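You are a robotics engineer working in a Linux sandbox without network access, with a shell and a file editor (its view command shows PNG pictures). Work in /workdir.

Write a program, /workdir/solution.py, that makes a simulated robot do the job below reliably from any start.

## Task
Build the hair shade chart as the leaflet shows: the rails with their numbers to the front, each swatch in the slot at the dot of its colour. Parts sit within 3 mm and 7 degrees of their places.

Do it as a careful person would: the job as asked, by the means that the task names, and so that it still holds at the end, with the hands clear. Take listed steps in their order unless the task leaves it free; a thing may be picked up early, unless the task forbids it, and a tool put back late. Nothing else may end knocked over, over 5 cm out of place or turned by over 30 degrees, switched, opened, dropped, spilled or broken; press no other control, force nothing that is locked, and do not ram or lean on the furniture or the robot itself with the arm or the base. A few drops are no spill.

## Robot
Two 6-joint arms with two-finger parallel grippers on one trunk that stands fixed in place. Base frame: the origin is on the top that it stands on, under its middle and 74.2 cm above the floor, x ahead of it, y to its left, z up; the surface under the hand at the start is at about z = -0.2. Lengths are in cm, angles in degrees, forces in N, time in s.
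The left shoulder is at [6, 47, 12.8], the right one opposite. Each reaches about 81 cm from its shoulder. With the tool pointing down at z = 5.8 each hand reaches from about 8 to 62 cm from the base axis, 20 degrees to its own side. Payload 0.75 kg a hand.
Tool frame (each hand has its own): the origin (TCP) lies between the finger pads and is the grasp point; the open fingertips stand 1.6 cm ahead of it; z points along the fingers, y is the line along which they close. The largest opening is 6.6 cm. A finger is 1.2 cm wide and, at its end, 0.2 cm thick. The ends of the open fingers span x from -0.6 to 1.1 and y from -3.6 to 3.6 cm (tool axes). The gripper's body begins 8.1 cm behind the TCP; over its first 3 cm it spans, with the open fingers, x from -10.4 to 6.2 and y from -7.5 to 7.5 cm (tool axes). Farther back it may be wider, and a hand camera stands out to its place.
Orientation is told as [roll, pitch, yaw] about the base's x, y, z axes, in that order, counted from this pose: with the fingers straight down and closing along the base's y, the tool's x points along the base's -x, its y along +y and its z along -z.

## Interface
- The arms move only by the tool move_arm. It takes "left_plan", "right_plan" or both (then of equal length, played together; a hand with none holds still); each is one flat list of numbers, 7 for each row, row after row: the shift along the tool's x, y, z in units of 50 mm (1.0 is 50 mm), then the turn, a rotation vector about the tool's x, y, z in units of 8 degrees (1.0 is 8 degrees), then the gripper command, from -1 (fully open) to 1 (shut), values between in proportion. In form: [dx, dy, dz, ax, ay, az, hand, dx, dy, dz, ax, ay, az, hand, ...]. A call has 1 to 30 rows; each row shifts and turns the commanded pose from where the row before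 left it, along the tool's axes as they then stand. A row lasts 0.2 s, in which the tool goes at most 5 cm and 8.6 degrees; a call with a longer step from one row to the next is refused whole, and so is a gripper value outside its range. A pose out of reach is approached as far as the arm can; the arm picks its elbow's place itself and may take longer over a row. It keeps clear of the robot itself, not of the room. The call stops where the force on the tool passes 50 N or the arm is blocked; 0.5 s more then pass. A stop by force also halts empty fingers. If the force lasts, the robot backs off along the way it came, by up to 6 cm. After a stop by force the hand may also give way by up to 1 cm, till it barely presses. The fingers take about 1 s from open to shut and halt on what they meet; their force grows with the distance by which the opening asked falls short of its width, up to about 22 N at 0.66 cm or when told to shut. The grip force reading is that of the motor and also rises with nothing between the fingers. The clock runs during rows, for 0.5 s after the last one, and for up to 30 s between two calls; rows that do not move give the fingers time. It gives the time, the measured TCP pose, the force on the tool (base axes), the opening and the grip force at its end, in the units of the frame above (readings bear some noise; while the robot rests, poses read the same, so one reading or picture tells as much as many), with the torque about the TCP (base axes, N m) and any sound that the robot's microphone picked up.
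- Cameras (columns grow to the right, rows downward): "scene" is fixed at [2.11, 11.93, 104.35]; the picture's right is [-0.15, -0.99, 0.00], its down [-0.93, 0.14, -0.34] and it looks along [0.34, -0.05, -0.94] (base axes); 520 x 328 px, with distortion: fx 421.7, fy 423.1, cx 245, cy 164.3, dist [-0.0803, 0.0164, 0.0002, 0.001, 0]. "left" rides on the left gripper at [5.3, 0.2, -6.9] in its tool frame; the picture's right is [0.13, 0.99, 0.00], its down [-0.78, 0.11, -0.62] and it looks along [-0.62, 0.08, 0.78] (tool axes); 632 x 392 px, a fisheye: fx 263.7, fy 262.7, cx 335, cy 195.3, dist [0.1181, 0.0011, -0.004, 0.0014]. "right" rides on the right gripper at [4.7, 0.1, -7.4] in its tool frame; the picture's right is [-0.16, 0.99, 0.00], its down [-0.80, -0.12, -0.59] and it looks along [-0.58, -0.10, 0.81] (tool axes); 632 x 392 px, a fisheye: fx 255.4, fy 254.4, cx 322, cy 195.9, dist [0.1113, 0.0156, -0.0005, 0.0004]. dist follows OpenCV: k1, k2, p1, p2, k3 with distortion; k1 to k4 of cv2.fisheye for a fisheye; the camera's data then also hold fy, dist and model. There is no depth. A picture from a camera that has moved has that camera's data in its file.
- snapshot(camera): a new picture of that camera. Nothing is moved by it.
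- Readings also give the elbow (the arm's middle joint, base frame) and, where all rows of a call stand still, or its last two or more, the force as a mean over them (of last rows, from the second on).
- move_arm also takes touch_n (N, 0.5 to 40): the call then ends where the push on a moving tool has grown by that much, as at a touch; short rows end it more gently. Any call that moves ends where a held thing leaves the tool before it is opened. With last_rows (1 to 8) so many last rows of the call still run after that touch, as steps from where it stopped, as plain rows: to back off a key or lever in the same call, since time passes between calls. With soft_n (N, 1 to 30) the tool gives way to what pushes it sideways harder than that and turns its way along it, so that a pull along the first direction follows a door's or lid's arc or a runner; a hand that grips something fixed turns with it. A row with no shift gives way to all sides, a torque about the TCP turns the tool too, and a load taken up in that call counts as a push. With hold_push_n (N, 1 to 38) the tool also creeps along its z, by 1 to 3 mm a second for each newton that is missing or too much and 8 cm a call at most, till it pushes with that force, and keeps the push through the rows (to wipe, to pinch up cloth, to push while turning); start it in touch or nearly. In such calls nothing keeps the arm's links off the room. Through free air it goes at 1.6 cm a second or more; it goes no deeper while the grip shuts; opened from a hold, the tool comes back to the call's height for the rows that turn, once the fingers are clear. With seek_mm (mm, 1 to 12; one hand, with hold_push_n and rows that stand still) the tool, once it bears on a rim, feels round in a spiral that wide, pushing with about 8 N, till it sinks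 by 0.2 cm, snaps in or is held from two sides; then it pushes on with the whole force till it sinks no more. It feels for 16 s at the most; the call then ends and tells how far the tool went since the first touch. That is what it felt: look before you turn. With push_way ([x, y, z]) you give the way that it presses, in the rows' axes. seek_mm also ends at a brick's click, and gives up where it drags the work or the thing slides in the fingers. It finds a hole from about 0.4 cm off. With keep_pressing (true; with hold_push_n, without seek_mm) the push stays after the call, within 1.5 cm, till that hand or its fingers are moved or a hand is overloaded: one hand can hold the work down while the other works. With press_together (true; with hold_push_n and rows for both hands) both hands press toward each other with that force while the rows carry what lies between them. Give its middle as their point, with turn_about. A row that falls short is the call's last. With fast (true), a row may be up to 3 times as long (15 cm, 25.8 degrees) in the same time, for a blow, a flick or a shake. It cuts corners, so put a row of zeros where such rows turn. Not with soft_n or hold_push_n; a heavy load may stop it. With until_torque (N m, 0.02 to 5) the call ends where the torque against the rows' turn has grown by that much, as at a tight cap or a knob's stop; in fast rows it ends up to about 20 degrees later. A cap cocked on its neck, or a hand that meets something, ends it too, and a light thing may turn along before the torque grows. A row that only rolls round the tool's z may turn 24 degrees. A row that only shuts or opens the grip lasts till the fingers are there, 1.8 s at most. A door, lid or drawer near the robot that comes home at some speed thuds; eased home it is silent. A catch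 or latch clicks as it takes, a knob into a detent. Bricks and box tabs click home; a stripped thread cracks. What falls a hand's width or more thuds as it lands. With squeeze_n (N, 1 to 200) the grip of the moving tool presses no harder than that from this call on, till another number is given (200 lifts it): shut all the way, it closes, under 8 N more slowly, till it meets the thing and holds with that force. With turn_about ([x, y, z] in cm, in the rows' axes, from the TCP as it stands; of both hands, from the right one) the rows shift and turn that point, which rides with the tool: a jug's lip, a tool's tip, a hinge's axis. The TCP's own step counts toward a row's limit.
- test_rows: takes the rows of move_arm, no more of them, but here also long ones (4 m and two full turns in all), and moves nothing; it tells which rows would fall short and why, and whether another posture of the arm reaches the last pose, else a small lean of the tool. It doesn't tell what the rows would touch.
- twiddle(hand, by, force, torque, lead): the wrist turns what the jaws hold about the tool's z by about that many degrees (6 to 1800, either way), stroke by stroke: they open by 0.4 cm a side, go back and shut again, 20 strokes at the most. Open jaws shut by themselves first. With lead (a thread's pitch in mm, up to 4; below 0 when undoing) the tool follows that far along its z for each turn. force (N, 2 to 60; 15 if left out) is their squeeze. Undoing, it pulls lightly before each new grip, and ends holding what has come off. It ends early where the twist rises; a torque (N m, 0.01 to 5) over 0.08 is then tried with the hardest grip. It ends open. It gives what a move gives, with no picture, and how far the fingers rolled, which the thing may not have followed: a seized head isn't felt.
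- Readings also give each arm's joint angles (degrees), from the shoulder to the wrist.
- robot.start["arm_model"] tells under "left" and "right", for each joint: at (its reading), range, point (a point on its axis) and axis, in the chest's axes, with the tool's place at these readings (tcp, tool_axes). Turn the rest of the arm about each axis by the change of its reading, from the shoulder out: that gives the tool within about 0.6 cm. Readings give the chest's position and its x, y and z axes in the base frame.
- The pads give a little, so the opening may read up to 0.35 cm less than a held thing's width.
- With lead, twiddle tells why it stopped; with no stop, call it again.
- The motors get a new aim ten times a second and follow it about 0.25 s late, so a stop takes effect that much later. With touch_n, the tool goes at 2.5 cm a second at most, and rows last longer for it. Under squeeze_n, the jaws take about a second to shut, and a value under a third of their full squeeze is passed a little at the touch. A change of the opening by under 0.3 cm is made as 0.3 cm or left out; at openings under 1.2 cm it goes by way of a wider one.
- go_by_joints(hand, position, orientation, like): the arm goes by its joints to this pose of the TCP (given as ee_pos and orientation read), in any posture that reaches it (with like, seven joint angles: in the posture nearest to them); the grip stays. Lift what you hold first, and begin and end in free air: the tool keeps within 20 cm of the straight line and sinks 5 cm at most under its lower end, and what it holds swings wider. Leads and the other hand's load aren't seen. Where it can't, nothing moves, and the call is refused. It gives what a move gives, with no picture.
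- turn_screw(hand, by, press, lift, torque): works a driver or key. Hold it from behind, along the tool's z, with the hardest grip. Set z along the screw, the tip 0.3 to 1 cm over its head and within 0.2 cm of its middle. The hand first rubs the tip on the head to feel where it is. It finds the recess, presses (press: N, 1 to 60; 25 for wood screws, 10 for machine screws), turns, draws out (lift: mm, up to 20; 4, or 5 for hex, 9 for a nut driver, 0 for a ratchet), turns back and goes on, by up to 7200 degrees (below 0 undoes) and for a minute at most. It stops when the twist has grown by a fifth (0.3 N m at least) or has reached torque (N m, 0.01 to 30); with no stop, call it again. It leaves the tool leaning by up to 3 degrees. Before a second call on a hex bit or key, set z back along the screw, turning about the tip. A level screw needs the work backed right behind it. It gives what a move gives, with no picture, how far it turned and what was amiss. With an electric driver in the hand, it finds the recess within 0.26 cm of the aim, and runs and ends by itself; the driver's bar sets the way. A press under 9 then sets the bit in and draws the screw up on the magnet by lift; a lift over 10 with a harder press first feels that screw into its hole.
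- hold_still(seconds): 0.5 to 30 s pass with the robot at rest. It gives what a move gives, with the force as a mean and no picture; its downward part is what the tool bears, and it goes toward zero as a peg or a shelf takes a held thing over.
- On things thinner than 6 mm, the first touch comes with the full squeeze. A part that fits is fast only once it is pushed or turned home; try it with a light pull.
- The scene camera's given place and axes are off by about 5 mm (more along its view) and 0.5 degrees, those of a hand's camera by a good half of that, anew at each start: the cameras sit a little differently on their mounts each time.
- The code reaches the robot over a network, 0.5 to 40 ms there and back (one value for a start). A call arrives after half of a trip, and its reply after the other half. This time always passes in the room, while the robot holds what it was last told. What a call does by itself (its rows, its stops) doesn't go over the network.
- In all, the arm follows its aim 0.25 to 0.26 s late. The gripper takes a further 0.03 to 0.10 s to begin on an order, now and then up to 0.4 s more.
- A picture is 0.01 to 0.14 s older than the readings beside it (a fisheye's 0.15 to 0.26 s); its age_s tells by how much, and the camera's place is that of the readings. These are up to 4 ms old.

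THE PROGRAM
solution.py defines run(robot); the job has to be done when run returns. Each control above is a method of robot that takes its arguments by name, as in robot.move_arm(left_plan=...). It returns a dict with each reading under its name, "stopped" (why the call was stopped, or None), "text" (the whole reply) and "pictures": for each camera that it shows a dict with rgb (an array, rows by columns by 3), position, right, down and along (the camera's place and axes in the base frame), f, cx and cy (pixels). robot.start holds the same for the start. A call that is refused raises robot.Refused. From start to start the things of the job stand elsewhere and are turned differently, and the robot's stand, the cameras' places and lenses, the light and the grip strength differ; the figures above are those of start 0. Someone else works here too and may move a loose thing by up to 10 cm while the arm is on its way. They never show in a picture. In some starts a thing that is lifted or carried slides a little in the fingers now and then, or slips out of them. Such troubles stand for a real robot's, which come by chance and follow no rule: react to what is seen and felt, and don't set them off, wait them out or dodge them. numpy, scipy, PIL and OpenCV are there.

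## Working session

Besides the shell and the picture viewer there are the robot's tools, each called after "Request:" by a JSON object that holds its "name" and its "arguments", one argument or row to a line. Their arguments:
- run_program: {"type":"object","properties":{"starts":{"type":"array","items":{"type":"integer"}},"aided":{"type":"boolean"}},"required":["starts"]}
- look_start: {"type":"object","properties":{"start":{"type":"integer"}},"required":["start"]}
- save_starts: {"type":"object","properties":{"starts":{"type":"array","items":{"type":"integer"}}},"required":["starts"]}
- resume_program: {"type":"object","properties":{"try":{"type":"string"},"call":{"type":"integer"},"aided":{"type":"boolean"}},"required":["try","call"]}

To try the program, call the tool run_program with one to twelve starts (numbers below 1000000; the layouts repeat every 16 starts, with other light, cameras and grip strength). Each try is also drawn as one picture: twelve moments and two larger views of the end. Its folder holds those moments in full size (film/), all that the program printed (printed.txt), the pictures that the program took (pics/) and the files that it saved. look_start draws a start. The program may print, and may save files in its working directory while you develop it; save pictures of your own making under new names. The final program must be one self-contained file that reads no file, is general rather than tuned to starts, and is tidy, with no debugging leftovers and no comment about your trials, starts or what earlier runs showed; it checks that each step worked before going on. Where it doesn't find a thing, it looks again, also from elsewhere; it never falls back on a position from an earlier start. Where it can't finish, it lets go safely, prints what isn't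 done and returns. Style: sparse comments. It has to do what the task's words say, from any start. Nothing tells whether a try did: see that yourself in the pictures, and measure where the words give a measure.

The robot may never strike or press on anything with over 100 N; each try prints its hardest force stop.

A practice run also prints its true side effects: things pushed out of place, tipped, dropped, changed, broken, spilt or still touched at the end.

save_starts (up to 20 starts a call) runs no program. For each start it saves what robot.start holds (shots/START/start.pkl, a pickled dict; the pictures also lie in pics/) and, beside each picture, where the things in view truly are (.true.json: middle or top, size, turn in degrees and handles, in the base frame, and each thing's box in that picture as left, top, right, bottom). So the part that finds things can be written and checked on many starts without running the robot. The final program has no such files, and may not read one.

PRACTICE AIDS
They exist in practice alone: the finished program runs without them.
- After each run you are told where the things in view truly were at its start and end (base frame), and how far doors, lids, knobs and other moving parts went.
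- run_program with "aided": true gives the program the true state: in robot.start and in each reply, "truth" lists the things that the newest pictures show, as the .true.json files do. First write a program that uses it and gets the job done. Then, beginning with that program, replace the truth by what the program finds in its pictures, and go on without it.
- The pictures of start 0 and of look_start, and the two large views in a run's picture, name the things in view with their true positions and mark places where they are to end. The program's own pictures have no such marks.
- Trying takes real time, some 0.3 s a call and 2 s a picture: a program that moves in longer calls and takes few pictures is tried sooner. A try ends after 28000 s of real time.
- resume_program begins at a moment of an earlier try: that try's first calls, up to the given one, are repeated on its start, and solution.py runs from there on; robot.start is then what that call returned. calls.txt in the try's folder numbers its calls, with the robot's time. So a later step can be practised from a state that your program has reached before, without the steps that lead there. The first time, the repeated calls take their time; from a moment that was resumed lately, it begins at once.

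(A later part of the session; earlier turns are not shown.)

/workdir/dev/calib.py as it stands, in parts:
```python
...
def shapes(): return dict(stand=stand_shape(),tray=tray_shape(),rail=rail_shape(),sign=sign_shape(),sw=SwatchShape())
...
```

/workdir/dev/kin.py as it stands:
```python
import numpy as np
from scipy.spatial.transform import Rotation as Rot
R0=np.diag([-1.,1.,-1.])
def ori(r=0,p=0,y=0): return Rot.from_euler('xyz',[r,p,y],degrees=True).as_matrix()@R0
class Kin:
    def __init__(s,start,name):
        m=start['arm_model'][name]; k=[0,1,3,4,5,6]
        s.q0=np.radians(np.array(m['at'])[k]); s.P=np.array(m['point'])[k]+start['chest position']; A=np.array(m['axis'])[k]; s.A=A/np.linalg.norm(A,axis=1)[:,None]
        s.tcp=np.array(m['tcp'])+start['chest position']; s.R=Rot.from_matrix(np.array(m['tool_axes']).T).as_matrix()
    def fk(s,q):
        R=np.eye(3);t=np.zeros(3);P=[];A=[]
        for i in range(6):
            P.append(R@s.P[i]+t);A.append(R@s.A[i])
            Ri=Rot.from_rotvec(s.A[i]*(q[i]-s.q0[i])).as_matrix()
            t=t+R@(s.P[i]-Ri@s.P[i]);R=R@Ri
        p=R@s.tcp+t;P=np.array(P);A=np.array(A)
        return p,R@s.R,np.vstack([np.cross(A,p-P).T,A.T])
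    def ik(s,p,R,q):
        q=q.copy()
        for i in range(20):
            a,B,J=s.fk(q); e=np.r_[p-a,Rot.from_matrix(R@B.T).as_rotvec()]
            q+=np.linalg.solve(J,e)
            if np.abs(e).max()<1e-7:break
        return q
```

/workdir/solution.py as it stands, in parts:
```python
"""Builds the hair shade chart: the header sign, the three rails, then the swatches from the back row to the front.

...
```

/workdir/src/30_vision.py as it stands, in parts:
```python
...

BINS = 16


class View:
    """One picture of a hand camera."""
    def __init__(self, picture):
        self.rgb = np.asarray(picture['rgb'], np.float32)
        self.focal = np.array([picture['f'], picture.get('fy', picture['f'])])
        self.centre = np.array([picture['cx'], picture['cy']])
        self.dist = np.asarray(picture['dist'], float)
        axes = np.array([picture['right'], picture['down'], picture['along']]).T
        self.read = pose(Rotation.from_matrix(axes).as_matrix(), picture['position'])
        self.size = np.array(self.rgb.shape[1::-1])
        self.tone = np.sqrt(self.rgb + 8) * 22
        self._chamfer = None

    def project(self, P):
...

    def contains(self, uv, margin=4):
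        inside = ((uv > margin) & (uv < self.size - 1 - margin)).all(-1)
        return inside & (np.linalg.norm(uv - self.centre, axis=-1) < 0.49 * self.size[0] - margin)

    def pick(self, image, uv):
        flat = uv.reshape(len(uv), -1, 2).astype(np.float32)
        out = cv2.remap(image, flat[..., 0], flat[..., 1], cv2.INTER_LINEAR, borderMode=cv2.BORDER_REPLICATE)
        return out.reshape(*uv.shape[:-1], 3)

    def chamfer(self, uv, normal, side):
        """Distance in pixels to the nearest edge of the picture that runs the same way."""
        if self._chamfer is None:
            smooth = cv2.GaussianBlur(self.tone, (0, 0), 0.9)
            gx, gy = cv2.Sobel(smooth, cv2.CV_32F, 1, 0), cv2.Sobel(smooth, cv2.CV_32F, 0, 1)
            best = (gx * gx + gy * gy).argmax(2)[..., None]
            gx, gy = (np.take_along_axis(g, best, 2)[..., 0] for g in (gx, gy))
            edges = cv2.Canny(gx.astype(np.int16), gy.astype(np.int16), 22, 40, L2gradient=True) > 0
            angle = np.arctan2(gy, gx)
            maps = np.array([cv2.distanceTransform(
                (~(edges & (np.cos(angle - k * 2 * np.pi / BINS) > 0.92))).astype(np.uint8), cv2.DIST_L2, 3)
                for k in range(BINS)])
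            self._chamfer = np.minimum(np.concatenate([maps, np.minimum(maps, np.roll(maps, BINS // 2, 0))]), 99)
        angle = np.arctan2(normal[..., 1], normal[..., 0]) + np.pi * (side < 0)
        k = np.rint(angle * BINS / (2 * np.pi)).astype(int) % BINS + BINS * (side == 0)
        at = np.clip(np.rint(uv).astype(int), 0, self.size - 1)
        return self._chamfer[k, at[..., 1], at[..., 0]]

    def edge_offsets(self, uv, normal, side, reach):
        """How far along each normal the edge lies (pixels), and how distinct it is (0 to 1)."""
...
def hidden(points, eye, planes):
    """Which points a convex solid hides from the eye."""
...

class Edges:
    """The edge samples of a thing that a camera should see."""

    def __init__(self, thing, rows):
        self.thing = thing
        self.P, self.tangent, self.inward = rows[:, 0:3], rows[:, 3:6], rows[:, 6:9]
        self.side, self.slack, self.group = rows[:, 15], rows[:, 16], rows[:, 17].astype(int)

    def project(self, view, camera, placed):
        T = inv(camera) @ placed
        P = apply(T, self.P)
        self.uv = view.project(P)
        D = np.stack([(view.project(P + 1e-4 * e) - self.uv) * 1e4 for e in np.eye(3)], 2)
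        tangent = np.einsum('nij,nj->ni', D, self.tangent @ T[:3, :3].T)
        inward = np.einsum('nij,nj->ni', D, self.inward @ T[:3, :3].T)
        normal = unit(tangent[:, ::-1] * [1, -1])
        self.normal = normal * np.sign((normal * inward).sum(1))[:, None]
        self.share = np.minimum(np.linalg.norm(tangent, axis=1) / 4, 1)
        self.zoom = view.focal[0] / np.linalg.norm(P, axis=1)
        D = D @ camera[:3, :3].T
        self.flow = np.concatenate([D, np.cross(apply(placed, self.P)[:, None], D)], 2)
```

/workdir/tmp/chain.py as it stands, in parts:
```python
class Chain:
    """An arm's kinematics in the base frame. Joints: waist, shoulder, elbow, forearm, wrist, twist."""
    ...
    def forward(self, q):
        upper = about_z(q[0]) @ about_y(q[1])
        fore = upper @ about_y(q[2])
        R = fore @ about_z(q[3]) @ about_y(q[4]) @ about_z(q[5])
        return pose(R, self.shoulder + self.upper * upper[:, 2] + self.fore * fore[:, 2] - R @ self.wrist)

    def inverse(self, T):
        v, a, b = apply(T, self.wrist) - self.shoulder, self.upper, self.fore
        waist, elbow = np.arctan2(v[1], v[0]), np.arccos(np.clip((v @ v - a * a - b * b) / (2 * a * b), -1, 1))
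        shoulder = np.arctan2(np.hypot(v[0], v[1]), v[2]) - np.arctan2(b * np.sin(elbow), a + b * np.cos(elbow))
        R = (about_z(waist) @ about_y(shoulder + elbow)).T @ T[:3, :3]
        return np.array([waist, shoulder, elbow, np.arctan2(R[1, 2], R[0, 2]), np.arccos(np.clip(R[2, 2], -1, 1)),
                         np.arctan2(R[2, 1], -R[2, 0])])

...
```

```bash
cd /workdir && export OMP_NUM_THREADS=1 && rm -f src/*.py dev/calib.py dev/ba.py dev/e?.py dev/base.py dev/cam.py dev/kin.py && cat > src/10_geometry.py <<'E'
"""Builds the hair shade chart: the header sign, the three rails, then the swatches from the back row to the front.

The arms' readings are too coarse for the fits, so the hand cameras match edge models of all the parts, and one
Kalman filter keeps the parts' poses together with the errors of the arms. Lengths are in cm.
"""
import time
from itertools import combinations, product

import cv2
import numpy as np
from scipy.ndimage import gaussian_filter1d
from scipy.optimize import linear_sum_assignment
from scipy.spatial import ConvexHull
from scipy.spatial.transform import Rotation

DEG = np.pi / 180
EX, EY, EZ = np.eye(3)
RANDOM = np.random.default_rng(0)


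class Setback(Exception):
    """A step did not work."""


# ---------------------------------------------------------------- poses

def pose(R=None, p=(0, 0, 0)):
    T = np.eye(4)
    T[:3, 3] = p
    if R is not None:
        T[:3, :3] = R
    return T


def shift(p):
    return pose(None, p)


def turn(axis, degrees):
    return pose(cv2.Rodrigues(axis * degrees * DEG)[0])


def about_y(a):
    return np.array([[np.cos(a), 0, np.sin(a)], [0, 1, 0], [-np.sin(a), 0, np.cos(a)]])


def about_z(a):
    return np.array([[np.cos(a), -np.sin(a), 0], [np.sin(a), np.cos(a), 0], [0, 0, 1]])


def inv(T):
    return pose(T[:3, :3].T, -T[:3, :3].T @ T[:3, 3])


def apply(T, P):
    return np.asarray(P, float) @ T[:3, :3].T + T[:3, 3]


def scaled(T, factor):
    return pose(T[:3, :3], T[:3, 3] * factor)


def from_twist(x):
    return pose(cv2.Rodrigues(x[3:])[0], x[:3])


def to_twist(T):
    return np.r_[T[:3, 3], Rotation.from_matrix(T[:3, :3]).as_rotvec()]


def adjoint(T):
    R, A = T[:3, :3], np.zeros((6, 6))
    A[:3, :3] = A[3:, 3:] = R
    A[:3, 3:] = np.cross(T[:3, 3], R.T).T
    return A


def unit(v):
    return v / (np.linalg.norm(v, axis=-1, keepdims=True) + 1e-12)


def yaw_of(T):
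    return np.arctan2(-T[0, 1], T[1, 1]) / DEG


def tilt_of(T):
    return np.arccos(np.clip(T[2, 2], -1, 1)) / DEG


def spread(xy, z, tilt, yaw):
    return np.array([xy, xy, z, tilt * DEG, tilt * DEG, yaw * DEG])


E
cat > src/20_shapes.py <<'E'
# ---------------------------------------------------------------- the kit at its nominal size, and the hand
# Chart frame: origin on the mat under the stand's middle dot, x to the back, y to the left.

STEP_PITCH, STEP_TOPS = 5.01, (1.34, 3.36, 5.38)
GROOVE = np.array([8.63, 0, 6.93])
PEG_Y, PEG_HEIGHT = 11.53, 1.21
RAIL_HALF, RAIL_HEIGHT = 1.88, 1.7
SLOTS = np.array([[0.41, 4.414 * j, RAIL_HEIGHT] for j in (2, 1, 0, -1, -2)])
SLOT_HALF, DOT_X = 0.63, -1.09
SIGN_HALF, SIGN_HEIGHT = 0.25, 10.7
FOOT_HALF, FOOT_HEIGHT = np.array([0.59, 0.88]), 3.0
TUFT = np.array([[3.0, 0.77], [4.0, 1.06], [5.1, 1.25], [6.1, 1.28], [7.0, 1.05]])
TIP = np.array([0.37, 0, 1.57])
DOWN = np.diag([-1.0, 1, -1, 1])


class Shape:
    """Edge samples and convex solids of a thing. An edge's side is 1 if the face is the brighter, -1 if the darker."""

    def __init__(self):
        self.rows, self.solids, self.frames = np.zeros((0, 18)), [], []

    def edge(self, P, tangent, inward, face, side, slack, beyond=(0, 0, 0)):
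        columns = [P, tangent, inward, face, beyond, (side, slack, len(self.rows))]
        self.rows = np.vstack([self.rows, np.hstack([np.broadcast_to(c, (len(P), 3)) for c in columns])])

    def line(self, a, b, inward, face, side, slack, beyond=(0, 0, 0)):
        a, b = np.array(a, float), np.array(b, float)
        n = int(np.ceil(3 + np.linalg.norm(b - a) / 0.7))
        self.edge(np.linspace(a, b, n + 2)[1:-1], (b - a) / n, inward, face, side, slack, beyond)

    def oval(self, centre, rx, ry, side, slack, n=12):
        a = (np.arange(n) + 0.5) * 2 * np.pi / n
        out = np.c_[rx * np.cos(a), ry * np.sin(a), 0 * a]
        tangent = np.c_[-rx * np.sin(a), ry * np.cos(a), 0 * a] * 2 * np.pi / n
        self.edge(centre + out, tangent, -unit(out), EZ, side, slack)

    def opening(self, centre, hx, hy, slack):
        for out, along in ((hx * EX, hy * EY), (-hx * EX, hy * EY), (hy * EY, hx * EX), (-hy * EY, hx * EX)):
            self.line(centre + out - along, centre + out + along, -unit(out), EZ, -1, slack)

    def solid(self, corners, pitch=0.5):
        """Keeps a convex solid as its planes and as points along its edges."""
        corners = np.array(corners, float)
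        planes = ConvexHull(corners).equations
        planes = planes[np.unique(planes.round(4), axis=0, return_index=True)[1]]
        on = np.abs(corners @ planes[:, :3].T + planes[:, 3]) < 1e-6
        self.solids.append(planes)
        self.frames.append(np.vstack([corners] + [
            np.linspace(corners[i], corners[j], int(np.linalg.norm(corners[i] - corners[j]) / pitch) + 2)[1:-1]
            for i, j in combinations(range(len(corners)), 2) if (on[i] & on[j]).sum() > 1]))

    def block(self, lo, hi):
        self.solid(list(product(*zip(lo, hi))))

    def outline(self, lo, hi, slack, top=0, walls=0, creases=False):
        """The outline of a box; with creases, the whole rim of its top counts too."""
        mid, half = np.add(lo, hi) / 2, np.subtract(hi, lo) / 2
        faces = [s * e for e in (EX, EY, EZ) for s in (1, -1)]
        for face, other in product(faces, faces):
            side = top if face[2] > 0 else walls
            if face @ other == 0 and side is not None:
                at, along = mid + half * (face + other), half * np.cross(face, other)
                self.line(at - along, at + along, -other, face, side, slack,
                          (0, 0, 0) if creases and face[2] > 0 else other)

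    def box(self, lo, hi, *style):
        self.block(lo, hi)
        self.outline(lo, hi, *style)


def stand_shape():
    """The stand, with the racks, the sign's holder and the mat that belong to it."""
    s, half = Shape(), 12.895
    xs, zs = (-7.455, -2.477, 2.534, 7.545, 9.66), (*STEP_TOPS, GROOVE[2])
    for i, z in enumerate(zs):
        s.block((xs[i], -half, 0), (xs[i + 1], half, z))
        for y in (half, -half):
            out = np.sign(y) * EY
            s.line((xs[i], y, z), (xs[i + 1], y, z), -out, EZ, -1, 0.04, out)
            s.line((xs[i], y, z), (xs[i], y, zs[i - 1] if i else 0), -out, -EX, -1, 0.04, out)
            s.line((xs[i], y, 0), (xs[i + 1], y, 0), EZ, out, -1, 0.06, -EZ)
    for i, z in enumerate(STEP_TOPS):
        x = (i - 1) * STEP_PITCH
        s.oval(np.array([x, 0, z]), 0.79, 0.79, 1, 0.01, 16)
        for y in (PEG_Y, -PEG_Y):
            s.oval(np.array([x, y, z + PEG_HEIGHT]), 0.345, 0.345, 1, 0.03, 8)
            s.block((x - 0.3, y - 0.3, z), (x + 0.3, y + 0.3, z + PEG_HEIGHT))
    s.line((xs[0], -half, 0), (xs[0], half, 0), EZ, -EX, -1, 0.06, -EZ)
    s.line((xs[0], -half, zs[0]), (xs[0], half, zs[0]), EX, EZ, -1, 0.04, -EX)
    s.line((xs[4], -half, zs[3]), (xs[4], half, zs[3]), -EX, EZ, -1, 0.04, EX)
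    s.opening(GROOVE, 0.3, 10.07, 0.02)
    for x in (-8.2, 0.31, 8.83):
        s.box((x - 1.395, -40.47, 0), (x + 1.395, -16.89, 0.96), 0.05, -1, -1)
    s.box((10.85, 18.08, 0), (13.82, 40.06, 2.23), 0.06, -1, -1)
    s.outline((-14.1, -42.9, -0.3), (15.66, 42.9, 0), 0.15, 0, None, True)
    return s


def rail_shape():
    s = Shape()
    s.box((-RAIL_HALF, -12.65, 0), (RAIL_HALF, 12.65, RAIL_HEIGHT), 0.02, 1, None, True)
    for slot in SLOTS:
        s.opening(slot, SLOT_HALF, 0.93, 0.01)
        s.oval(np.r_[DOT_X, slot[1:]], 0.566, 0.566, 0, 0.01)
    for y in (PEG_Y, -PEG_Y):
        s.oval(np.array([0, y, RAIL_HEIGHT]), 0.405, 0.405, -1, 0.01)
    return s


def sign_shape():
    s = Shape()
    s.box((-SIGN_HALF, -10, 0), (SIGN_HALF, 10, SIGN_HEIGHT), 0.02, 1, 0, True)
    s.line((-SIGN_HALF, -10, 7.47), (-SIGN_HALF, 10, 7.47), EZ, -EX, -1, 0.02)
    return s


def tuft_surface(a, z):
    """Points and normals on the tuft, by angle and height."""
    r, slope = np.interp(z, *TUFT.T), np.interp(z + 0.2, *TUFT.T) / 0.4 - np.interp(z - 0.2, *TUFT.T) / 0.4
    return (np.stack(np.broadcast_arrays(0.52 * r * np.cos(a), r * np.sin(a), z), -1),
            unit(np.stack(np.broadcast_arrays(np.cos(a) / 0.52, np.sin(a), -slope), -1)))


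def swatch_shape():
    s, heights, facet = Shape(), np.linspace(3.4, 6.8, 7), np.pi / 12
    s.box((*-FOOT_HALF, 0), (*FOOT_HALF, FOOT_HEIGHT), 0.015)
    s.oval(7.04 * EZ, 0.337, 0.663, 1, 0.03)
    for a, way in product(np.arange(24) * facet, (0.5, -0.5)):
        P, out = tuft_surface(a, heights)
        s.edge(P, 4 * (tuft_surface(a, heights + 0.1)[0] - P), -out, tuft_surface(a + way * facet, heights)[1], 0, 0.06,
               tuft_surface(a - way * facet, heights)[1])
    s.solid(np.vstack([tuft_surface(np.arange(8) * np.pi / 4, z)[0] for z in (3.2, 5.5, 6.95)]), 1.3)
    return s


def finger_shape(gap, scale):
    """Both fingers in the tool frame, with the outline of their ends."""
    s = Shape()
    for sign in (1, -1):
        def at(points):
            return (np.array(points) + [0, gap / 2, 0]) * [1, sign, 1] * scale
        near, far, far_root, outer, outer_root = at([(0.88, -0.02, 1.57), (-0.13, -0.02, 1.57), (-1.38, 0.33, -1.92),
                                                     (0.88, 0.1, 1.57), (1.37, 1.36, -1.08)])
        s.line(near, far, sign * EY, EX - EZ, -1, 0.01)
        s.line(far, far_root, sign * EY, EX - EZ, -1, 0.01)
        s.line(outer, outer_root, -EX, EX - EZ, -1, 0.03)
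        sections = [list(product(*spans)) for spans in (
            ((-0.15, 0.9), (-0.02, 0.2), [1.6]), ((-2.0, 2.3), (0.42, 2.5), [-3.5]),
            ((-2.4, 3.2), (0.55, 2.7), [-5.2]), ((-2.0, 2.6), (0.6, 2.7), [-8.1]))]
        for lower, upper in zip(sections, sections[1:]):
            s.solid(at(lower + upper))
    return s


def body_shape(camera, scale):
    """The rest of the hand: slide, camera, bracket and wrist."""
    s = Shape()
    for lo, hi in (((-2.0, -7.5, -11.2), (2.6, 7.5, -8.1)), (camera + (-2.5, -1.2, -2.5), camera + (1.4, 1.2, 0.2)),
                   ((-10.6, -2.4, -14.5), (-2.0, 2.4, -10.2)), ((-4, -4, -24), (4, 4, -11.2))):
        s.block(np.multiply(lo, scale), np.multiply(hi, scale))
    return s


STAND, RAIL, SIGN, SWATCH = stand_shape(), rail_shape(), sign_shape(), swatch_shape()


E
python3 - <<'E'
s=open('/workdir/old/src1/30_vision.py').read()
s=s[:s.index('class Edges')]
s=s.replace('''        self.tone = np.sqrt(self.rgb + 8) * 22
        self._chamfer = None
''','''        self.free = cv2.circle(np.zeros(self.rgb.shape[:2], np.uint8), tuple(map(int, self.centre)),
                               int(0.49 * self.size[0]) - 4, 1, -1)
        self.free[:4] = self.free[-4:] = self.free[:, :4] = self.free[:, -4:] = 0
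        self.camera, self.screens, self._chamfer = None, [], None
''')
a=s.index('    def contains'); b=s.index('    def pick')
s=s[:a]+'''    def pixel(self, uv):
        at = np.clip(np.rint(uv).astype(int), 0, self.size - 1)
        return at[..., 1], at[..., 0]

    def contains(self, uv):
        return self.free[self.pixel(uv)] > 0

'''+s[b:]
s=s.replace('cv2.GaussianBlur(self.tone,','cv2.GaussianBlur(np.sqrt(self.rgb + 8) * 22,')
s=s.replace('''            self._chamfer = np.minimum(np.concatenate([maps, np.minimum(maps, np.roll(maps, BINS // 2, 0))]), 99)
''','''            maps = np.rint(np.minimum(maps, 85) * 3).astype(np.uint8)
            self._chamfer = np.concatenate([maps, np.minimum(maps, np.roll(maps, BINS // 2, 0))])
''').replace('''        at = np.clip(np.rint(uv).astype(int), 0, self.size - 1)
        return self._chamfer[k, at[..., 1], at[..., 0]]
''','''        return self._chamfer[(k, *self.pixel(uv))] / 3
''')
s+='''def unhidden(points, eye, screens):
    ok = np.ones(len(points), bool)
    for shape, T in screens:
        local, lens = apply(inv(T), points), apply(inv(T), eye)
        for planes in shape.solids:
            ok &= ~hidden(local, lens, planes)
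    return ok


def facing(rows, eyes):
    """Which edge samples show from each eye: marks on a face that is turned to it, and outlines."""
    P, face, beyond = rows[:, 0:3], rows[:, 9:12], rows[:, 12:15]
    least = 0.1 * np.linalg.norm(eyes, axis=-1, keepdims=True) * ~beyond.any(1)
    return (eyes @ face.T - (P * face).sum(1) > least) & (eyes @ beyond.T <= (P * beyond).sum(1))


class Edges:
    """The edge samples of a thing that a picture should show."""

    def __init__(self, view, rows):
        self.view, self.P, self.tangent, self.inward = view, rows[:, 0:3], rows[:, 3:6], rows[:, 6:9]
        self.side, self.slack, self.group = rows[:, 15], rows[:, 16], rows[:, 17].astype(int)

    def project(self, placed):
        view = self.view
        T = inv(view.camera) @ placed
        P = apply(T, self.P)
        self.uv = view.project(P)
        D = np.stack([(view.project(P + 1e-4 * e) - self.uv) * 1e4 for e in np.eye(3)], 2)
        tangent = np.einsum('nij,nj->ni', D, self.tangent @ T[:3, :3].T)
        self.normal = across(tangent, np.einsum('nij,nj->ni', D, self.inward @ T[:3, :3].T))
        self.share = np.minimum(np.linalg.norm(tangent, axis=1) / 4, 1)
        self.zoom = view.focal[0] / np.linalg.norm(P, axis=1)
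        D = D @ view.camera[:3, :3].T
        self.flow = np.concatenate([D, np.cross(apply(placed, self.P)[:, None], D)], 2)
        return self

    def measure(self, reach):
        """Finds the edges nearby and sums up what they tell of a twist of the thing."""
        offset, distinct = self.view.edge_offsets(self.uv, self.normal, self.side, reach)
        offset += EDGE_BIAS * self.side
        self.ok = distinct * np.clip(1 - (offset / (1.2 * reach)) ** 2, 0, 1) ** 2
        weight = self.ok * self.share
        self.found, self.expected = weight.sum(), self.share.sum()
        weight /= 0.4 ** 2 + np.bincount(self.group, weight)[self.group] * ((self.slack * self.zoom) ** 2 + 0.1 ** 2)
        J = np.einsum('ni,nij->nj', self.normal, self.flow)
        self.information, self.pull = J.T @ (J * weight[:, None]), J.T @ (weight * offset)
        return self


def across(tangent, inward):
    normal = unit(tangent[:, ::-1] * [1, -1])
    return normal * np.sign((normal * inward).sum(1))[:, None]


def visible_edges(view, placed, screens):
    """For each shape and pose, its edges in the picture, or None."""
    eye, kept = view.camera[:3, 3], []
    for shape, T in placed:
        rows = shape.rows[facing(shape.rows, apply(inv(T), eye))]
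        kept.append(rows[view.contains(view.project(apply(inv(view.camera) @ T, rows[:, :3])))])
    ok = unhidden(np.vstack([apply(T, rows[:, :3]) for (_, T), rows in zip(placed, kept)]), eye,
                  placed + screens + view.screens)
    return [Edges(view, rows[k]).project(T) if k.sum() > 3 else None
            for (_, T), rows, k in zip(placed, kept, np.split(ok, np.cumsum([len(rows) for rows in kept])))]


def lock_on(edges, covariance):
    """The likely twist that lays these edges best on those of their picture."""
    uv, normal, side, flow, share = (np.concatenate([getattr(e, name) for e in edges])
                                     for name in ('uv', 'normal', 'side', 'flow', 'share'))
    k = RANDOM.permutation(len(uv))[:300]
    values, vectors = np.linalg.eigh(covariance)
    modes = vectors * np.sqrt(np.maximum(values, 1e-12))
    _, sizes, order = np.linalg.svd((flow[k] @ modes).reshape(-1, 6) / np.sqrt(len(k)), full_matrices=False)
    modes = modes @ order.T
    flow, best, pixels = (flow[k] @ modes).reshape(-1, 6), np.zeros((1, 6)), sizes[0]
    while pixels > 1:
        z = np.vstack([best, RANDOM.choice(best, 1200) + RANDOM.normal(size=(1200, 6)) * np.minimum(1, pixels / sizes)])
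        d = edges[0].view.chamfer(uv[k] + (z @ flow.T).reshape(len(z), -1, 2), normal[k], side[k])
        merit = (1 / (1 + (d / max(2, 0.4 * pixels)) ** 2)) @ share[k] / share[k].sum() - 0.003 * (z ** 2).sum(1)
        best, pixels = z[np.argsort(-merit)[:12]], 0.6 * pixels
    return modes @ best[0]


def colours_at(view, points, screens):
    uv = view.project(apply(inv(view.camera), points))
    ok = view.contains(uv) & unhidden(points, view.camera[:3, 3], screens + view.screens)
    return view.rgb[view.pixel(uv[ok])]


'''
s=s.replace('BINS = 16\n','BINS, EDGE_BIAS = 16, 0.2\n')
open('/workdir/src/30_vision.py','w').write(s)
E
cat > src/40_world.py <<'E'
# ---------------------------------------------------------------- what is known of the things

class Filter:
    """Mean and covariance of everything that is estimated."""

    def __init__(self):
        self.x, self.P = np.zeros(0), np.zeros((0, 0))

    def add(self, sigma):
        n, m = len(self.x), len(sigma)
        self.x, self.P = np.pad(self.x, (0, m)), np.pad(self.P, (0, m))
        block = np.arange(n, n + m)
        self.renew(block, sigma)
        return block

    def renew(self, block, sigma, kept=0.0):
        self.x[block] *= kept
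        self.P[block] *= kept
        self.P[:, block] *= kept
        self.P[block, block] += (1 - kept ** 2) * np.square(sigma)

    def jacobian(self, function, block):
        """How the pose that a function gives moves, as a twist in the chart frame, with the state."""
        A, back = np.zeros((6, len(self.x))), inv(function())
        for i in block:
            self.x[i] += 1e-6
            D = function() @ back
            self.x[i] -= 1e-6
            A[:, i] = np.r_[D[:3, 3], D[2, 1], D[0, 2], D[1, 0]] * 1e6
        return A

    def explain(self, A, twist):
        self.x += self.P @ A.T @ np.linalg.solve(A @ self.P @ A.T + 1e-10 * np.eye(6), twist)

    def solve(self, prior, measured):
        """One Gauss-Newton step on pairs of edges and their Jacobians; returns the covariance after it."""
        H = sum((A.T @ e.information @ A for e, A in measured), 0 * self.P)
        P = np.linalg.solve(np.eye(len(self.x)) + self.P @ H, self.P)
        self.x = prior + P @ (sum(A.T @ e.pull for e, A in measured) + H @ (self.x - prior))
        return (P + P.T) / 2


class Thing:
    """A part. Its pose counts from the hand that holds it, if one does."""

    def __init__(self, state, name, shape):
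        self.state, self.name, self.shape, self.block = state, name, shape, state.add(np.zeros(6))
        self.rest = self.holder = None
        self.done, self.match, self.seen = False, 0, 0

    def local(self):
        return self.rest @ from_twist(self.state.x[self.block])

    def pose(self):
        return self.holder.hand() @ self.local() if self.holder else self.local()

    def put(self, T, sigma, holder=None):
        self.rest, self.holder = inv(holder.hand()) @ T if holder else T, holder
        self.state.renew(self.block, sigma)

    def loosen(self, sigma, frame):
        """Allows for a movement in a frame of the chart."""
        A = adjoint(inv(self.pose()) @ frame) * sigma
        self.state.P[np.ix_(self.block, self.block)] += A @ A.T

    def jacobian(self):
        return self.state.jacobian(self.pose, np.r_[self.block, self.holder.block] if self.holder else self.block)


class World:
    """The chart frame. It keeps the kit's nominal size, so the robot is scaled in it."""

    def __init__(self, robot):
        self.robot, self.state, self.origin = robot, Filter(), np.eye(4)
        self.block = self.state.add(np.r_[spread(1.5, 0.6, 0.05, 3), 0.025])
        self.arms = self.left, self.right = [Arm(self, name) for name in ('left', 'right')]
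        self.stand, self.sign = Thing(self.state, 'stand', STAND), Thing(self.state, 'header sign', SIGN)
        self.stand.put(np.eye(4), np.zeros(6))
        self.rails = [Thing(self.state, name + ' rail', RAIL) for name in RAIL_COLOURS]
        self.swatches = [Thing(self.state, name + ' swatch', SWATCH) for name in SHADES]
        self.things = [self.stand, self.sign] + self.rails + self.swatches

    def scale(self):
        return 1.035 + self.state.x[self.block[6]]

    def base(self):
        return from_twist(self.state.x[self.block[:6]]) @ scaled(self.origin, self.scale())

    def from_base(self, T):
        return self.base() @ scaled(T, self.scale())

    def to_base(self, T):
        return scaled(inv(self.base()) @ T, 1 / self.scale())

    def known(self):
        return [thing for thing in self.things if thing.rest is not None]

    def placed(self, but=()):
        return [(thing.shape, thing.pose()) for thing in self.known() if thing not in but]

    def look(self, arm):
        view = arm.snapshot()
        self.fuse(view, arm)
        return view

    def fuse(self, view, arm):
        """Updates the state from a picture, and notes for each thing how well it matched."""
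        state, prior = self.state, self.state.x.copy()

        def sight(things):
            view.camera = arm.camera()
            view.screens = [(a.fingers(), a.hand()) for a in self.arms]
            view.screens += [(a.body(), a.hand()) for a in self.arms if a is not arm]
            edges = visible_edges(view, [(t.shape, t.pose()) for t in things], self.placed(things))
            return {thing: e for thing, e in zip(things, edges) if e}

        def relative(things):
            camera = state.jacobian(arm.camera, arm.block)
            return {thing: thing.jacobian() - camera for thing in things}

        def blur(e, A):
            return np.sqrt(np.einsum('nij,jk,nik->n', e.flow, A @ state.P @ A.T, e.flow).mean())

        for thing in self.things:
            thing.match = thing.seen = 0
        edges = sight(self.known())
        A = relative([self.stand])[self.stand]
        resting = [e for thing, e in edges.items() if not thing.holder]
        if resting and min(blur(e, A) for e in resting) > 1.5:
            state.explain(A, lock_on(resting, A @ state.P @ A.T))
            edges = sight(self.known())
        for thing in list(edges):
            A = state.jacobian(thing.pose, thing.block)
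            for part in (1, 0.3):
                if thing in edges and part * blur(edges[thing], A) > 2:
                    state.explain(A, lock_on([edges.pop(thing)], part ** 2 * A @ state.P @ A.T))
                    edges.update(sight([thing]))
        for reach in (4, 3, 2.5, 2):
            if reach > 2.5:
                jacobians = relative(edges)
            for thing, e in edges.items():
                e.project(thing.pose()).measure(reach)
                thing.match, thing.seen = e.found / e.expected, e.expected
            P = state.solve(prior, [(e, jacobians[thing]) for thing, e in edges.items() if thing.match > 0.35])
            view.camera = arm.camera()
        state.P, view.edges = P, edges
        for thing in self.known():
            thing.rest = thing.local()
            state.x[thing.block] = 0


E
cat > src/50_arm.py <<'E'
# ---------------------------------------------------------------- the arms

REACH = 59.9
WOBBLE = np.array([0.025, 0.025, 0.04, 0.04, 0.04, 0.05]) * DEG


E
sed -n '1,/^def about_y/p' tmp/chain.py | sed '$d' >> src/50_arm.py && cat >> src/50_arm.py <<'E'
    def stretch(self, T):
        return np.linalg.norm(apply(T, self.wrist) - self.shoulder)

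    def within_reach(self, T):
        out = apply(T, self.wrist) - self.shoulder
        return shift(unit(out) * min(0, REACH + 0.15 - np.linalg.norm(out))) @ T


def read_pose(position, orientation):
    return pose(Rotation.from_euler('xyz', orientation, degrees=True).as_matrix(), position) @ DOWN


class Arm:
    """Moves a hand to poses of the chart frame, allowing for the errors and the friction of its joints."""

    def __init__(self, world, name):
        self.world, self.robot, self.state, self.name = world, world.robot, world.state, name
        self.side = 1 if name == 'left' else -1
        self.chain = Chain(self.robot.start, name)
        self.offsets = self.state.add(np.array([1.0, 0.5, 0.6, 2.5, 2.0, 2.2]) * DEG)
        self.wobble = self.state.add(WOBBLE)
        self.bracket = self.state.add(spread(0.28, 0.28, 0.25, 0.25))
        self.block = np.r_[world.block, self.offsets, self.wobble, self.bracket]
        self.q, self.aim, self.grip, self.trim, self.shapes = np.zeros(6), None, -1.0, np.zeros((2, 6)), {}
        self.note(self.robot.start)
        self.mount = inv(self.chain.forward(self.q)) @ View(self.robot.start['pictures'][name]).read

    def note(self, reply):
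        self.gap, self.force = reply[self.name + '_finger_gap'], np.array(reply[self.name + '_wrist_force'])
        self.read(read_pose(reply[self.name + '_ee_pos'], reply[self.name + '_orientation']))

    def read(self, T):
        q = self.chain.inverse(T)
        self.state.renew(self.wobble, WOBBLE, np.exp(-np.abs(q - self.q).max() / (20 * DEG)))
        self.q = q

    def hand(self, q=None):
        x = self.state.x
        return self.world.from_base(self.chain.forward((self.q if q is None else q) + x[self.offsets] + x[self.wobble]))

    def joints_for(self, T):
        return self.chain.inverse(self.world.to_base(T)) - self.state.x[self.offsets] - self.state.x[self.wobble]

    def camera(self):
        return self.hand() @ scaled(self.mount @ from_twist(self.state.x[self.bracket]), self.world.scale())

    def fingers(self, gap=None):
        key = round(20 * (self.gap if gap is None else gap)) / 20, round(self.world.scale(), 2)
        if key not in self.shapes:
            self.shapes[key] = finger_shape(*key)
        return self.shapes[key]

    def body(self):
        key = round(self.world.scale(), 2)
        if key not in self.shapes:
            self.shapes[key] = body_shape(self.mount[:3, 3], key)
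        return self.shapes[key]

    def snapshot(self):
        time.sleep(0.3)
        view = View(self.robot.snapshot(camera=self.name)['pictures'][self.name])
        self.read(view.read @ inv(self.mount))
        return view

    def sight_fingers(self, views):
        """Finds the camera's place on the hand from the fingers, which stay dark in the brightest of many pictures."""
        view, state = self.snapshot(), self.state
        view.rgb = np.max([v.rgb for v in views + [view]], 0)
        rows, prior = finger_shape(self.gap, self.world.scale()).rows, state.x.copy()
        view.camera, edges = self.camera(), Edges(view, rows)
        A = -state.jacobian(self.camera, self.bracket)
        state.explain(A, lock_on([edges.project(self.hand())], A @ state.P @ A.T))
        for reach in (6, 4, 3, 2):
            view.camera = self.camera()
            P = state.solve(prior, [(edges.project(self.hand()).measure(reach), A)])
        if edges.found > 0.5 * edges.expected:
            state.P = P
        else:
            state.x = prior
        return edges

    def play(self, q):
        """How far each joint's command runs ahead of it while it turns backward (row 0) and forward (row 1)."""
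        load = 0.55 * np.sin(q[1]) + 0.45 * np.sin(q[1] + q[2])
        return self.trim + DEG * np.array([[-0.28, 0.2 - 2.7 * load, -1.1, -0.12, -0.38, -0.35],
                                           [0.28, 0.4 - 0.95 * load, 0.0, 0.12, 0.03, 0.35]])

    def jump(self, position, orientation):
        """Goes to a pose of the base frame, which also tells what the commanded pose is."""
        self.note(self.robot.go_by_joints(hand=self.name, position=[float(v) for v in position],
                                          orientation=[float(v) for v in orientation]))
        self.aim = read_pose(position, orientation)

    def send(self, aims, rest=1, **options):
        rows = []
        for aim in aims + [aims[-1] if aims else self.aim] * rest:
            step, self.aim = to_twist(inv(self.aim) @ aim), aim
            rows.append([*np.round(step[:3] / 5, 7), *np.round(step[3:] / DEG / 8, 7), self.grip])
        for i in range(0, len(rows), 30):
            reply = self.robot.move_arm(**{self.name + '_plan': np.ravel(rows[i:i + 30]).tolist()}, **options)
            self.note(reply)
            self.reply = reply
            if reply['stopped'] or np.linalg.norm((self.chain.forward(self.q) - aims[min(i + 29, len(aims) - 1)])[:3, 3]) > 4:
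                self.aim = self.chain.forward(self.q)
                raise Setback(f"the {self.name} arm was stopped ({reply['stopped']})")

    def learn(self, before, expected):
        """Corrects the play of the joints that were to turn or did turn."""
        lead = self.chain.inverse(self.aim) - self.q
        excess = (lead - self.play(self.q)) * [[-1], [1]]
        turned = np.array([before - self.q, self.q - before]) > 0.1 * DEG
        turned &= np.array([before - expected, expected - before]) > 0
        self.trim += 0.6 * np.where(turned | (excess > 0), excess, 0) * [[-1], [1]]
        self.trim = np.clip(self.trim, -TRIM, TRIM)

    def go(self, goal, speed=2.5):
        """Moves straight to a pose; the speed is in cm a row."""
        q = self.joints_for(goal)
        back, ahead = self.play(q)
        end = self.chain.forward(q + back + (ahead - back) * np.clip(0.5 + (q - self.q) / (0.3 * DEG), 0, 1))
        first, last = self.chain.inverse(self.aim), self.chain.inverse(self.chain.within_reach(end))
        n = int(np.ceil(max(np.linalg.norm((end - self.aim)[:3, 3]) / speed, np.linalg.norm(last - first) / (5 * DEG))))
        while True:
            aims = [self.chain.within_reach(pose(self.chain.forward(first + t * (last - first))[:3, :3],
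                                                 ((1 - t) * self.aim + t * end)[:3, 3]))
                    for t in (1 - np.cos(np.linspace(0, np.pi, n + 2))) / 2]
            steps = np.array([to_twist(inv(a) @ b) for a, b in zip(aims, aims[1:])])
            if np.linalg.norm(steps[:, :3], axis=1).max() < 4.8 and np.linalg.norm(steps[:, 3:], axis=1).max() < 8 * DEG:
                return self.send(aims[1:])
            n += 1

    def glide(self, point, by, pace=0.3):
        """Shifts a point that rides with the hand by a small way. The hand is not turned, as that makes it jitter."""
        command, local, start = self.chain.inverse(self.aim), apply(inv(self.hand()), point), self.q
        J = np.array([apply(self.hand(start + 1e-5 * e), local) - point for e in np.eye(6)]) * 1e5
        K = np.array([self.chain.inverse(shift(1e-3 * e) @ self.aim) - command for e in np.eye(3)]) * 1e3
        back, ahead = self.play(start)
        doubt = RANDOM.normal(size=(6, 1, 6)) * 0.04 * DEG
        doubt, best = np.concatenate([doubt, -doubt]), np.zeros(3)
        for size in (np.linalg.norm(by) + 0.5) * 0.55 ** np.arange(10):
            trials = np.vstack([np.zeros(3), RANDOM.normal(size=(400, 3)) * size])
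            aimed = self.chain.inverse(shift(best) @ self.aim) + trials @ K + doubt
            miss = (np.clip(start, aimed - ahead, aimed - back) - start) @ J - by
            cost = (miss ** 2 @ [1, 1, 0.3]).mean(0) + 1e-4 * ((best + trials) ** 2).sum(1)
            best = best + trials[cost.argmin()]
        n = int(np.ceil(np.linalg.norm(best) / pace + 0.01))
        self.send([self.chain.within_reach(shift(best * (i + 1) / n) @ self.aim) for i in range(n)])
        command = self.chain.inverse(self.aim)
        return start, np.clip(start, command - ahead, command - back)

    def open(self, gap, **options):
        self.grip = float(np.clip(1 - gap / 3.3, -1, 1))
        self.send([self.aim], 1, **options)


E
sed -i 's/^WOBBLE = .*/&\nTRIM = np.array([0.2, 0.6, 0.8, 0.12, 0.25, 0.25]) * DEG/' src/50_arm.py
cat > src/60_find.py <<'E'
# ---------------------------------------------------------------- finding the things

RAIL_COLOURS = {'natural': (225, 205, 170), 'warm': (235, 185, 200), 'cool': (180, 205, 240)}
SHADES = {name: 0 for name in 'black brown gold beige white red orange yellow pink cream purple blue teal green grey'.split()}


def viewpoint(x, y, z, yaw=0, pitch=0):
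    return shift((x, y, z)) @ turn(EZ, yaw) @ turn(EY, pitch) @ DOWN


def find_stand(world, arm):
    """Sets the chart frame on the large dark patch that the stand's edges fit."""
    view, state = arm.snapshot(), world.state
    bright = np.clip(cv2.blur(view.rgb.mean(2), (3, 3)) / np.percentile(view.rgb, 75), 0.2, 0.55)
    free = open_pixels(view, [(finger_shape(arm.gap, 1.03), inv(arm.mount))])
    inside = [(x, y, z) for x, z in ((-6, 1.3), (-3.5, 1.3), (0, 3.3), (4, 5.3), (8, 6.8)) for y in range(-11, 12, 2)]
    around = [(-9.5, y, 0) for y in range(-12, 13, 2)] + [(x, y, 0) for x in range(-7, 4, 2) for y in (-14.3, 14.3)]
    places = flat_poses(np.arange(20, 48, 0.8), np.arange(-18, 22, 0.8), np.arange(-24, 25, 3))
    merit = 0
    for points, sign in ((inside, -1), (around, 1)):
        T = inv(view.read) @ places
        at = view.pixel(view.project(np.einsum('nij,kj->nki', T[:, :3, :3], np.array(points) * 0.97) + T[:, None, :3, 3]))
        merit += sign * np.where(free[at], bright[at], 0.375).mean(1)
    before, trials = (state.x.copy(), state.P.copy()), []
    for place in distinct(places, merit, 2.0, 4):
        world.origin, state.x, state.P = inv(shift(0.4 * EZ) @ place), before[0].copy(), before[1].copy()
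        world.fuse(view, arm)
        trials.append((world.stand.match, world.origin, state.x, state.P))
    match, world.origin, state.x, state.P = max(trials, key=lambda trial: trial[0])
    if match < 0.5:
        state.x, state.P = before
    return match >= 0.5


def flat_poses(xs, ys, yaws, lying=np.eye(4)):
    poses = np.array([turn(EZ, yaw) @ lying for yaw in yaws])[None].repeat(len(xs) * len(ys), 0)
    poses[:, :, :2, 3] += np.array(list(product(xs, ys)))[:, None]
    return poses.reshape(-1, 4, 4)


def distinct(poses, merit, apart, count):
    """The best poses, no two of them alike."""
    poses, kept = poses[np.argsort(-merit)[:200 * count]], []
    while len(poses) and len(kept) < count:
        kept.append(poses[0])
        change = poses - poses[0]
        poses = poses[(np.linalg.norm(change[:, :3, 3], axis=1) > apart) | (np.abs(change[:, :3, :3]).max((1, 2)) > 1.2)]
    return np.array(kept)


def open_pixels(view, screens):
    """The picture without what stands close before the lens, given in the camera's frame."""
    free = view.free.copy()
    for shape, T in screens:
        for frame in shape.frames:
            cv2.fillConvexPoly(free, cv2.convexHull(view.project(apply(T, frame)).astype(np.int32)), 0)
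    return free > 0


def likeness(shape, poses, views, tolerance, share=1.0):
    """How well the pictures' edges fit the shape at each pose, to within so many cm."""
    rows = shape.rows[RANDOM.random(len(shape.rows)) < share]
    good, total = np.zeros((2, len(poses)))
    for view, part in product(views, np.array_split(np.arange(len(poses)), len(poses) // 3000 + 1)):
        if view.beside_fingers is None:
            view.beside_fingers = open_pixels(view, [(s, inv(view.camera) @ T) for s, T in view.screens[:1]])
        T = inv(view.camera) @ poses[part]
        i, k = np.nonzero(facing(rows, -np.einsum('nij,ni->nj', T[:, :3, :3], T[:, :3, 3])))
        P = np.einsum('nij,nj->ni', T[i, :3, :3], rows[k, :3]) + T[i, :3, 3]
        uv = view.project(P)
        ok = view.beside_fingers[view.pixel(uv)]
        i, k, P, uv = i[ok], k[ok], P[ok], uv[ok]
        tangent, inward = (view.project(P + 0.1 * np.einsum('nij,nj->ni', T[i, :3, :3], rows[k, c:c + 3])) - uv
                           for c in (3, 6))
        d = view.chamfer(uv, across(tangent, inward), rows[k, 15])
        d /= np.maximum(1.8, tolerance * view.focal[0] / np.linalg.norm(P, axis=1))
        weight = np.minimum(np.linalg.norm(tangent, axis=1) * 2.5, 1)
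        good[part] += np.bincount(i, weight / (1 + d ** 2), len(part))
        total[part] += np.bincount(i, weight, len(part))
    return good / (total + 15 * share)


def improve(shape, poses, views, sigma, rounds=6, tries=14):
    """Lets each pose climb to the best fit near it; the moves are about the shape's middle."""
    middle, n = shape.frames[0].mean(0), len(poses)
    for size in 0.7 ** np.arange(rounds):
        moves = RANDOM.normal(size=(n * tries, 6)) * sigma * size
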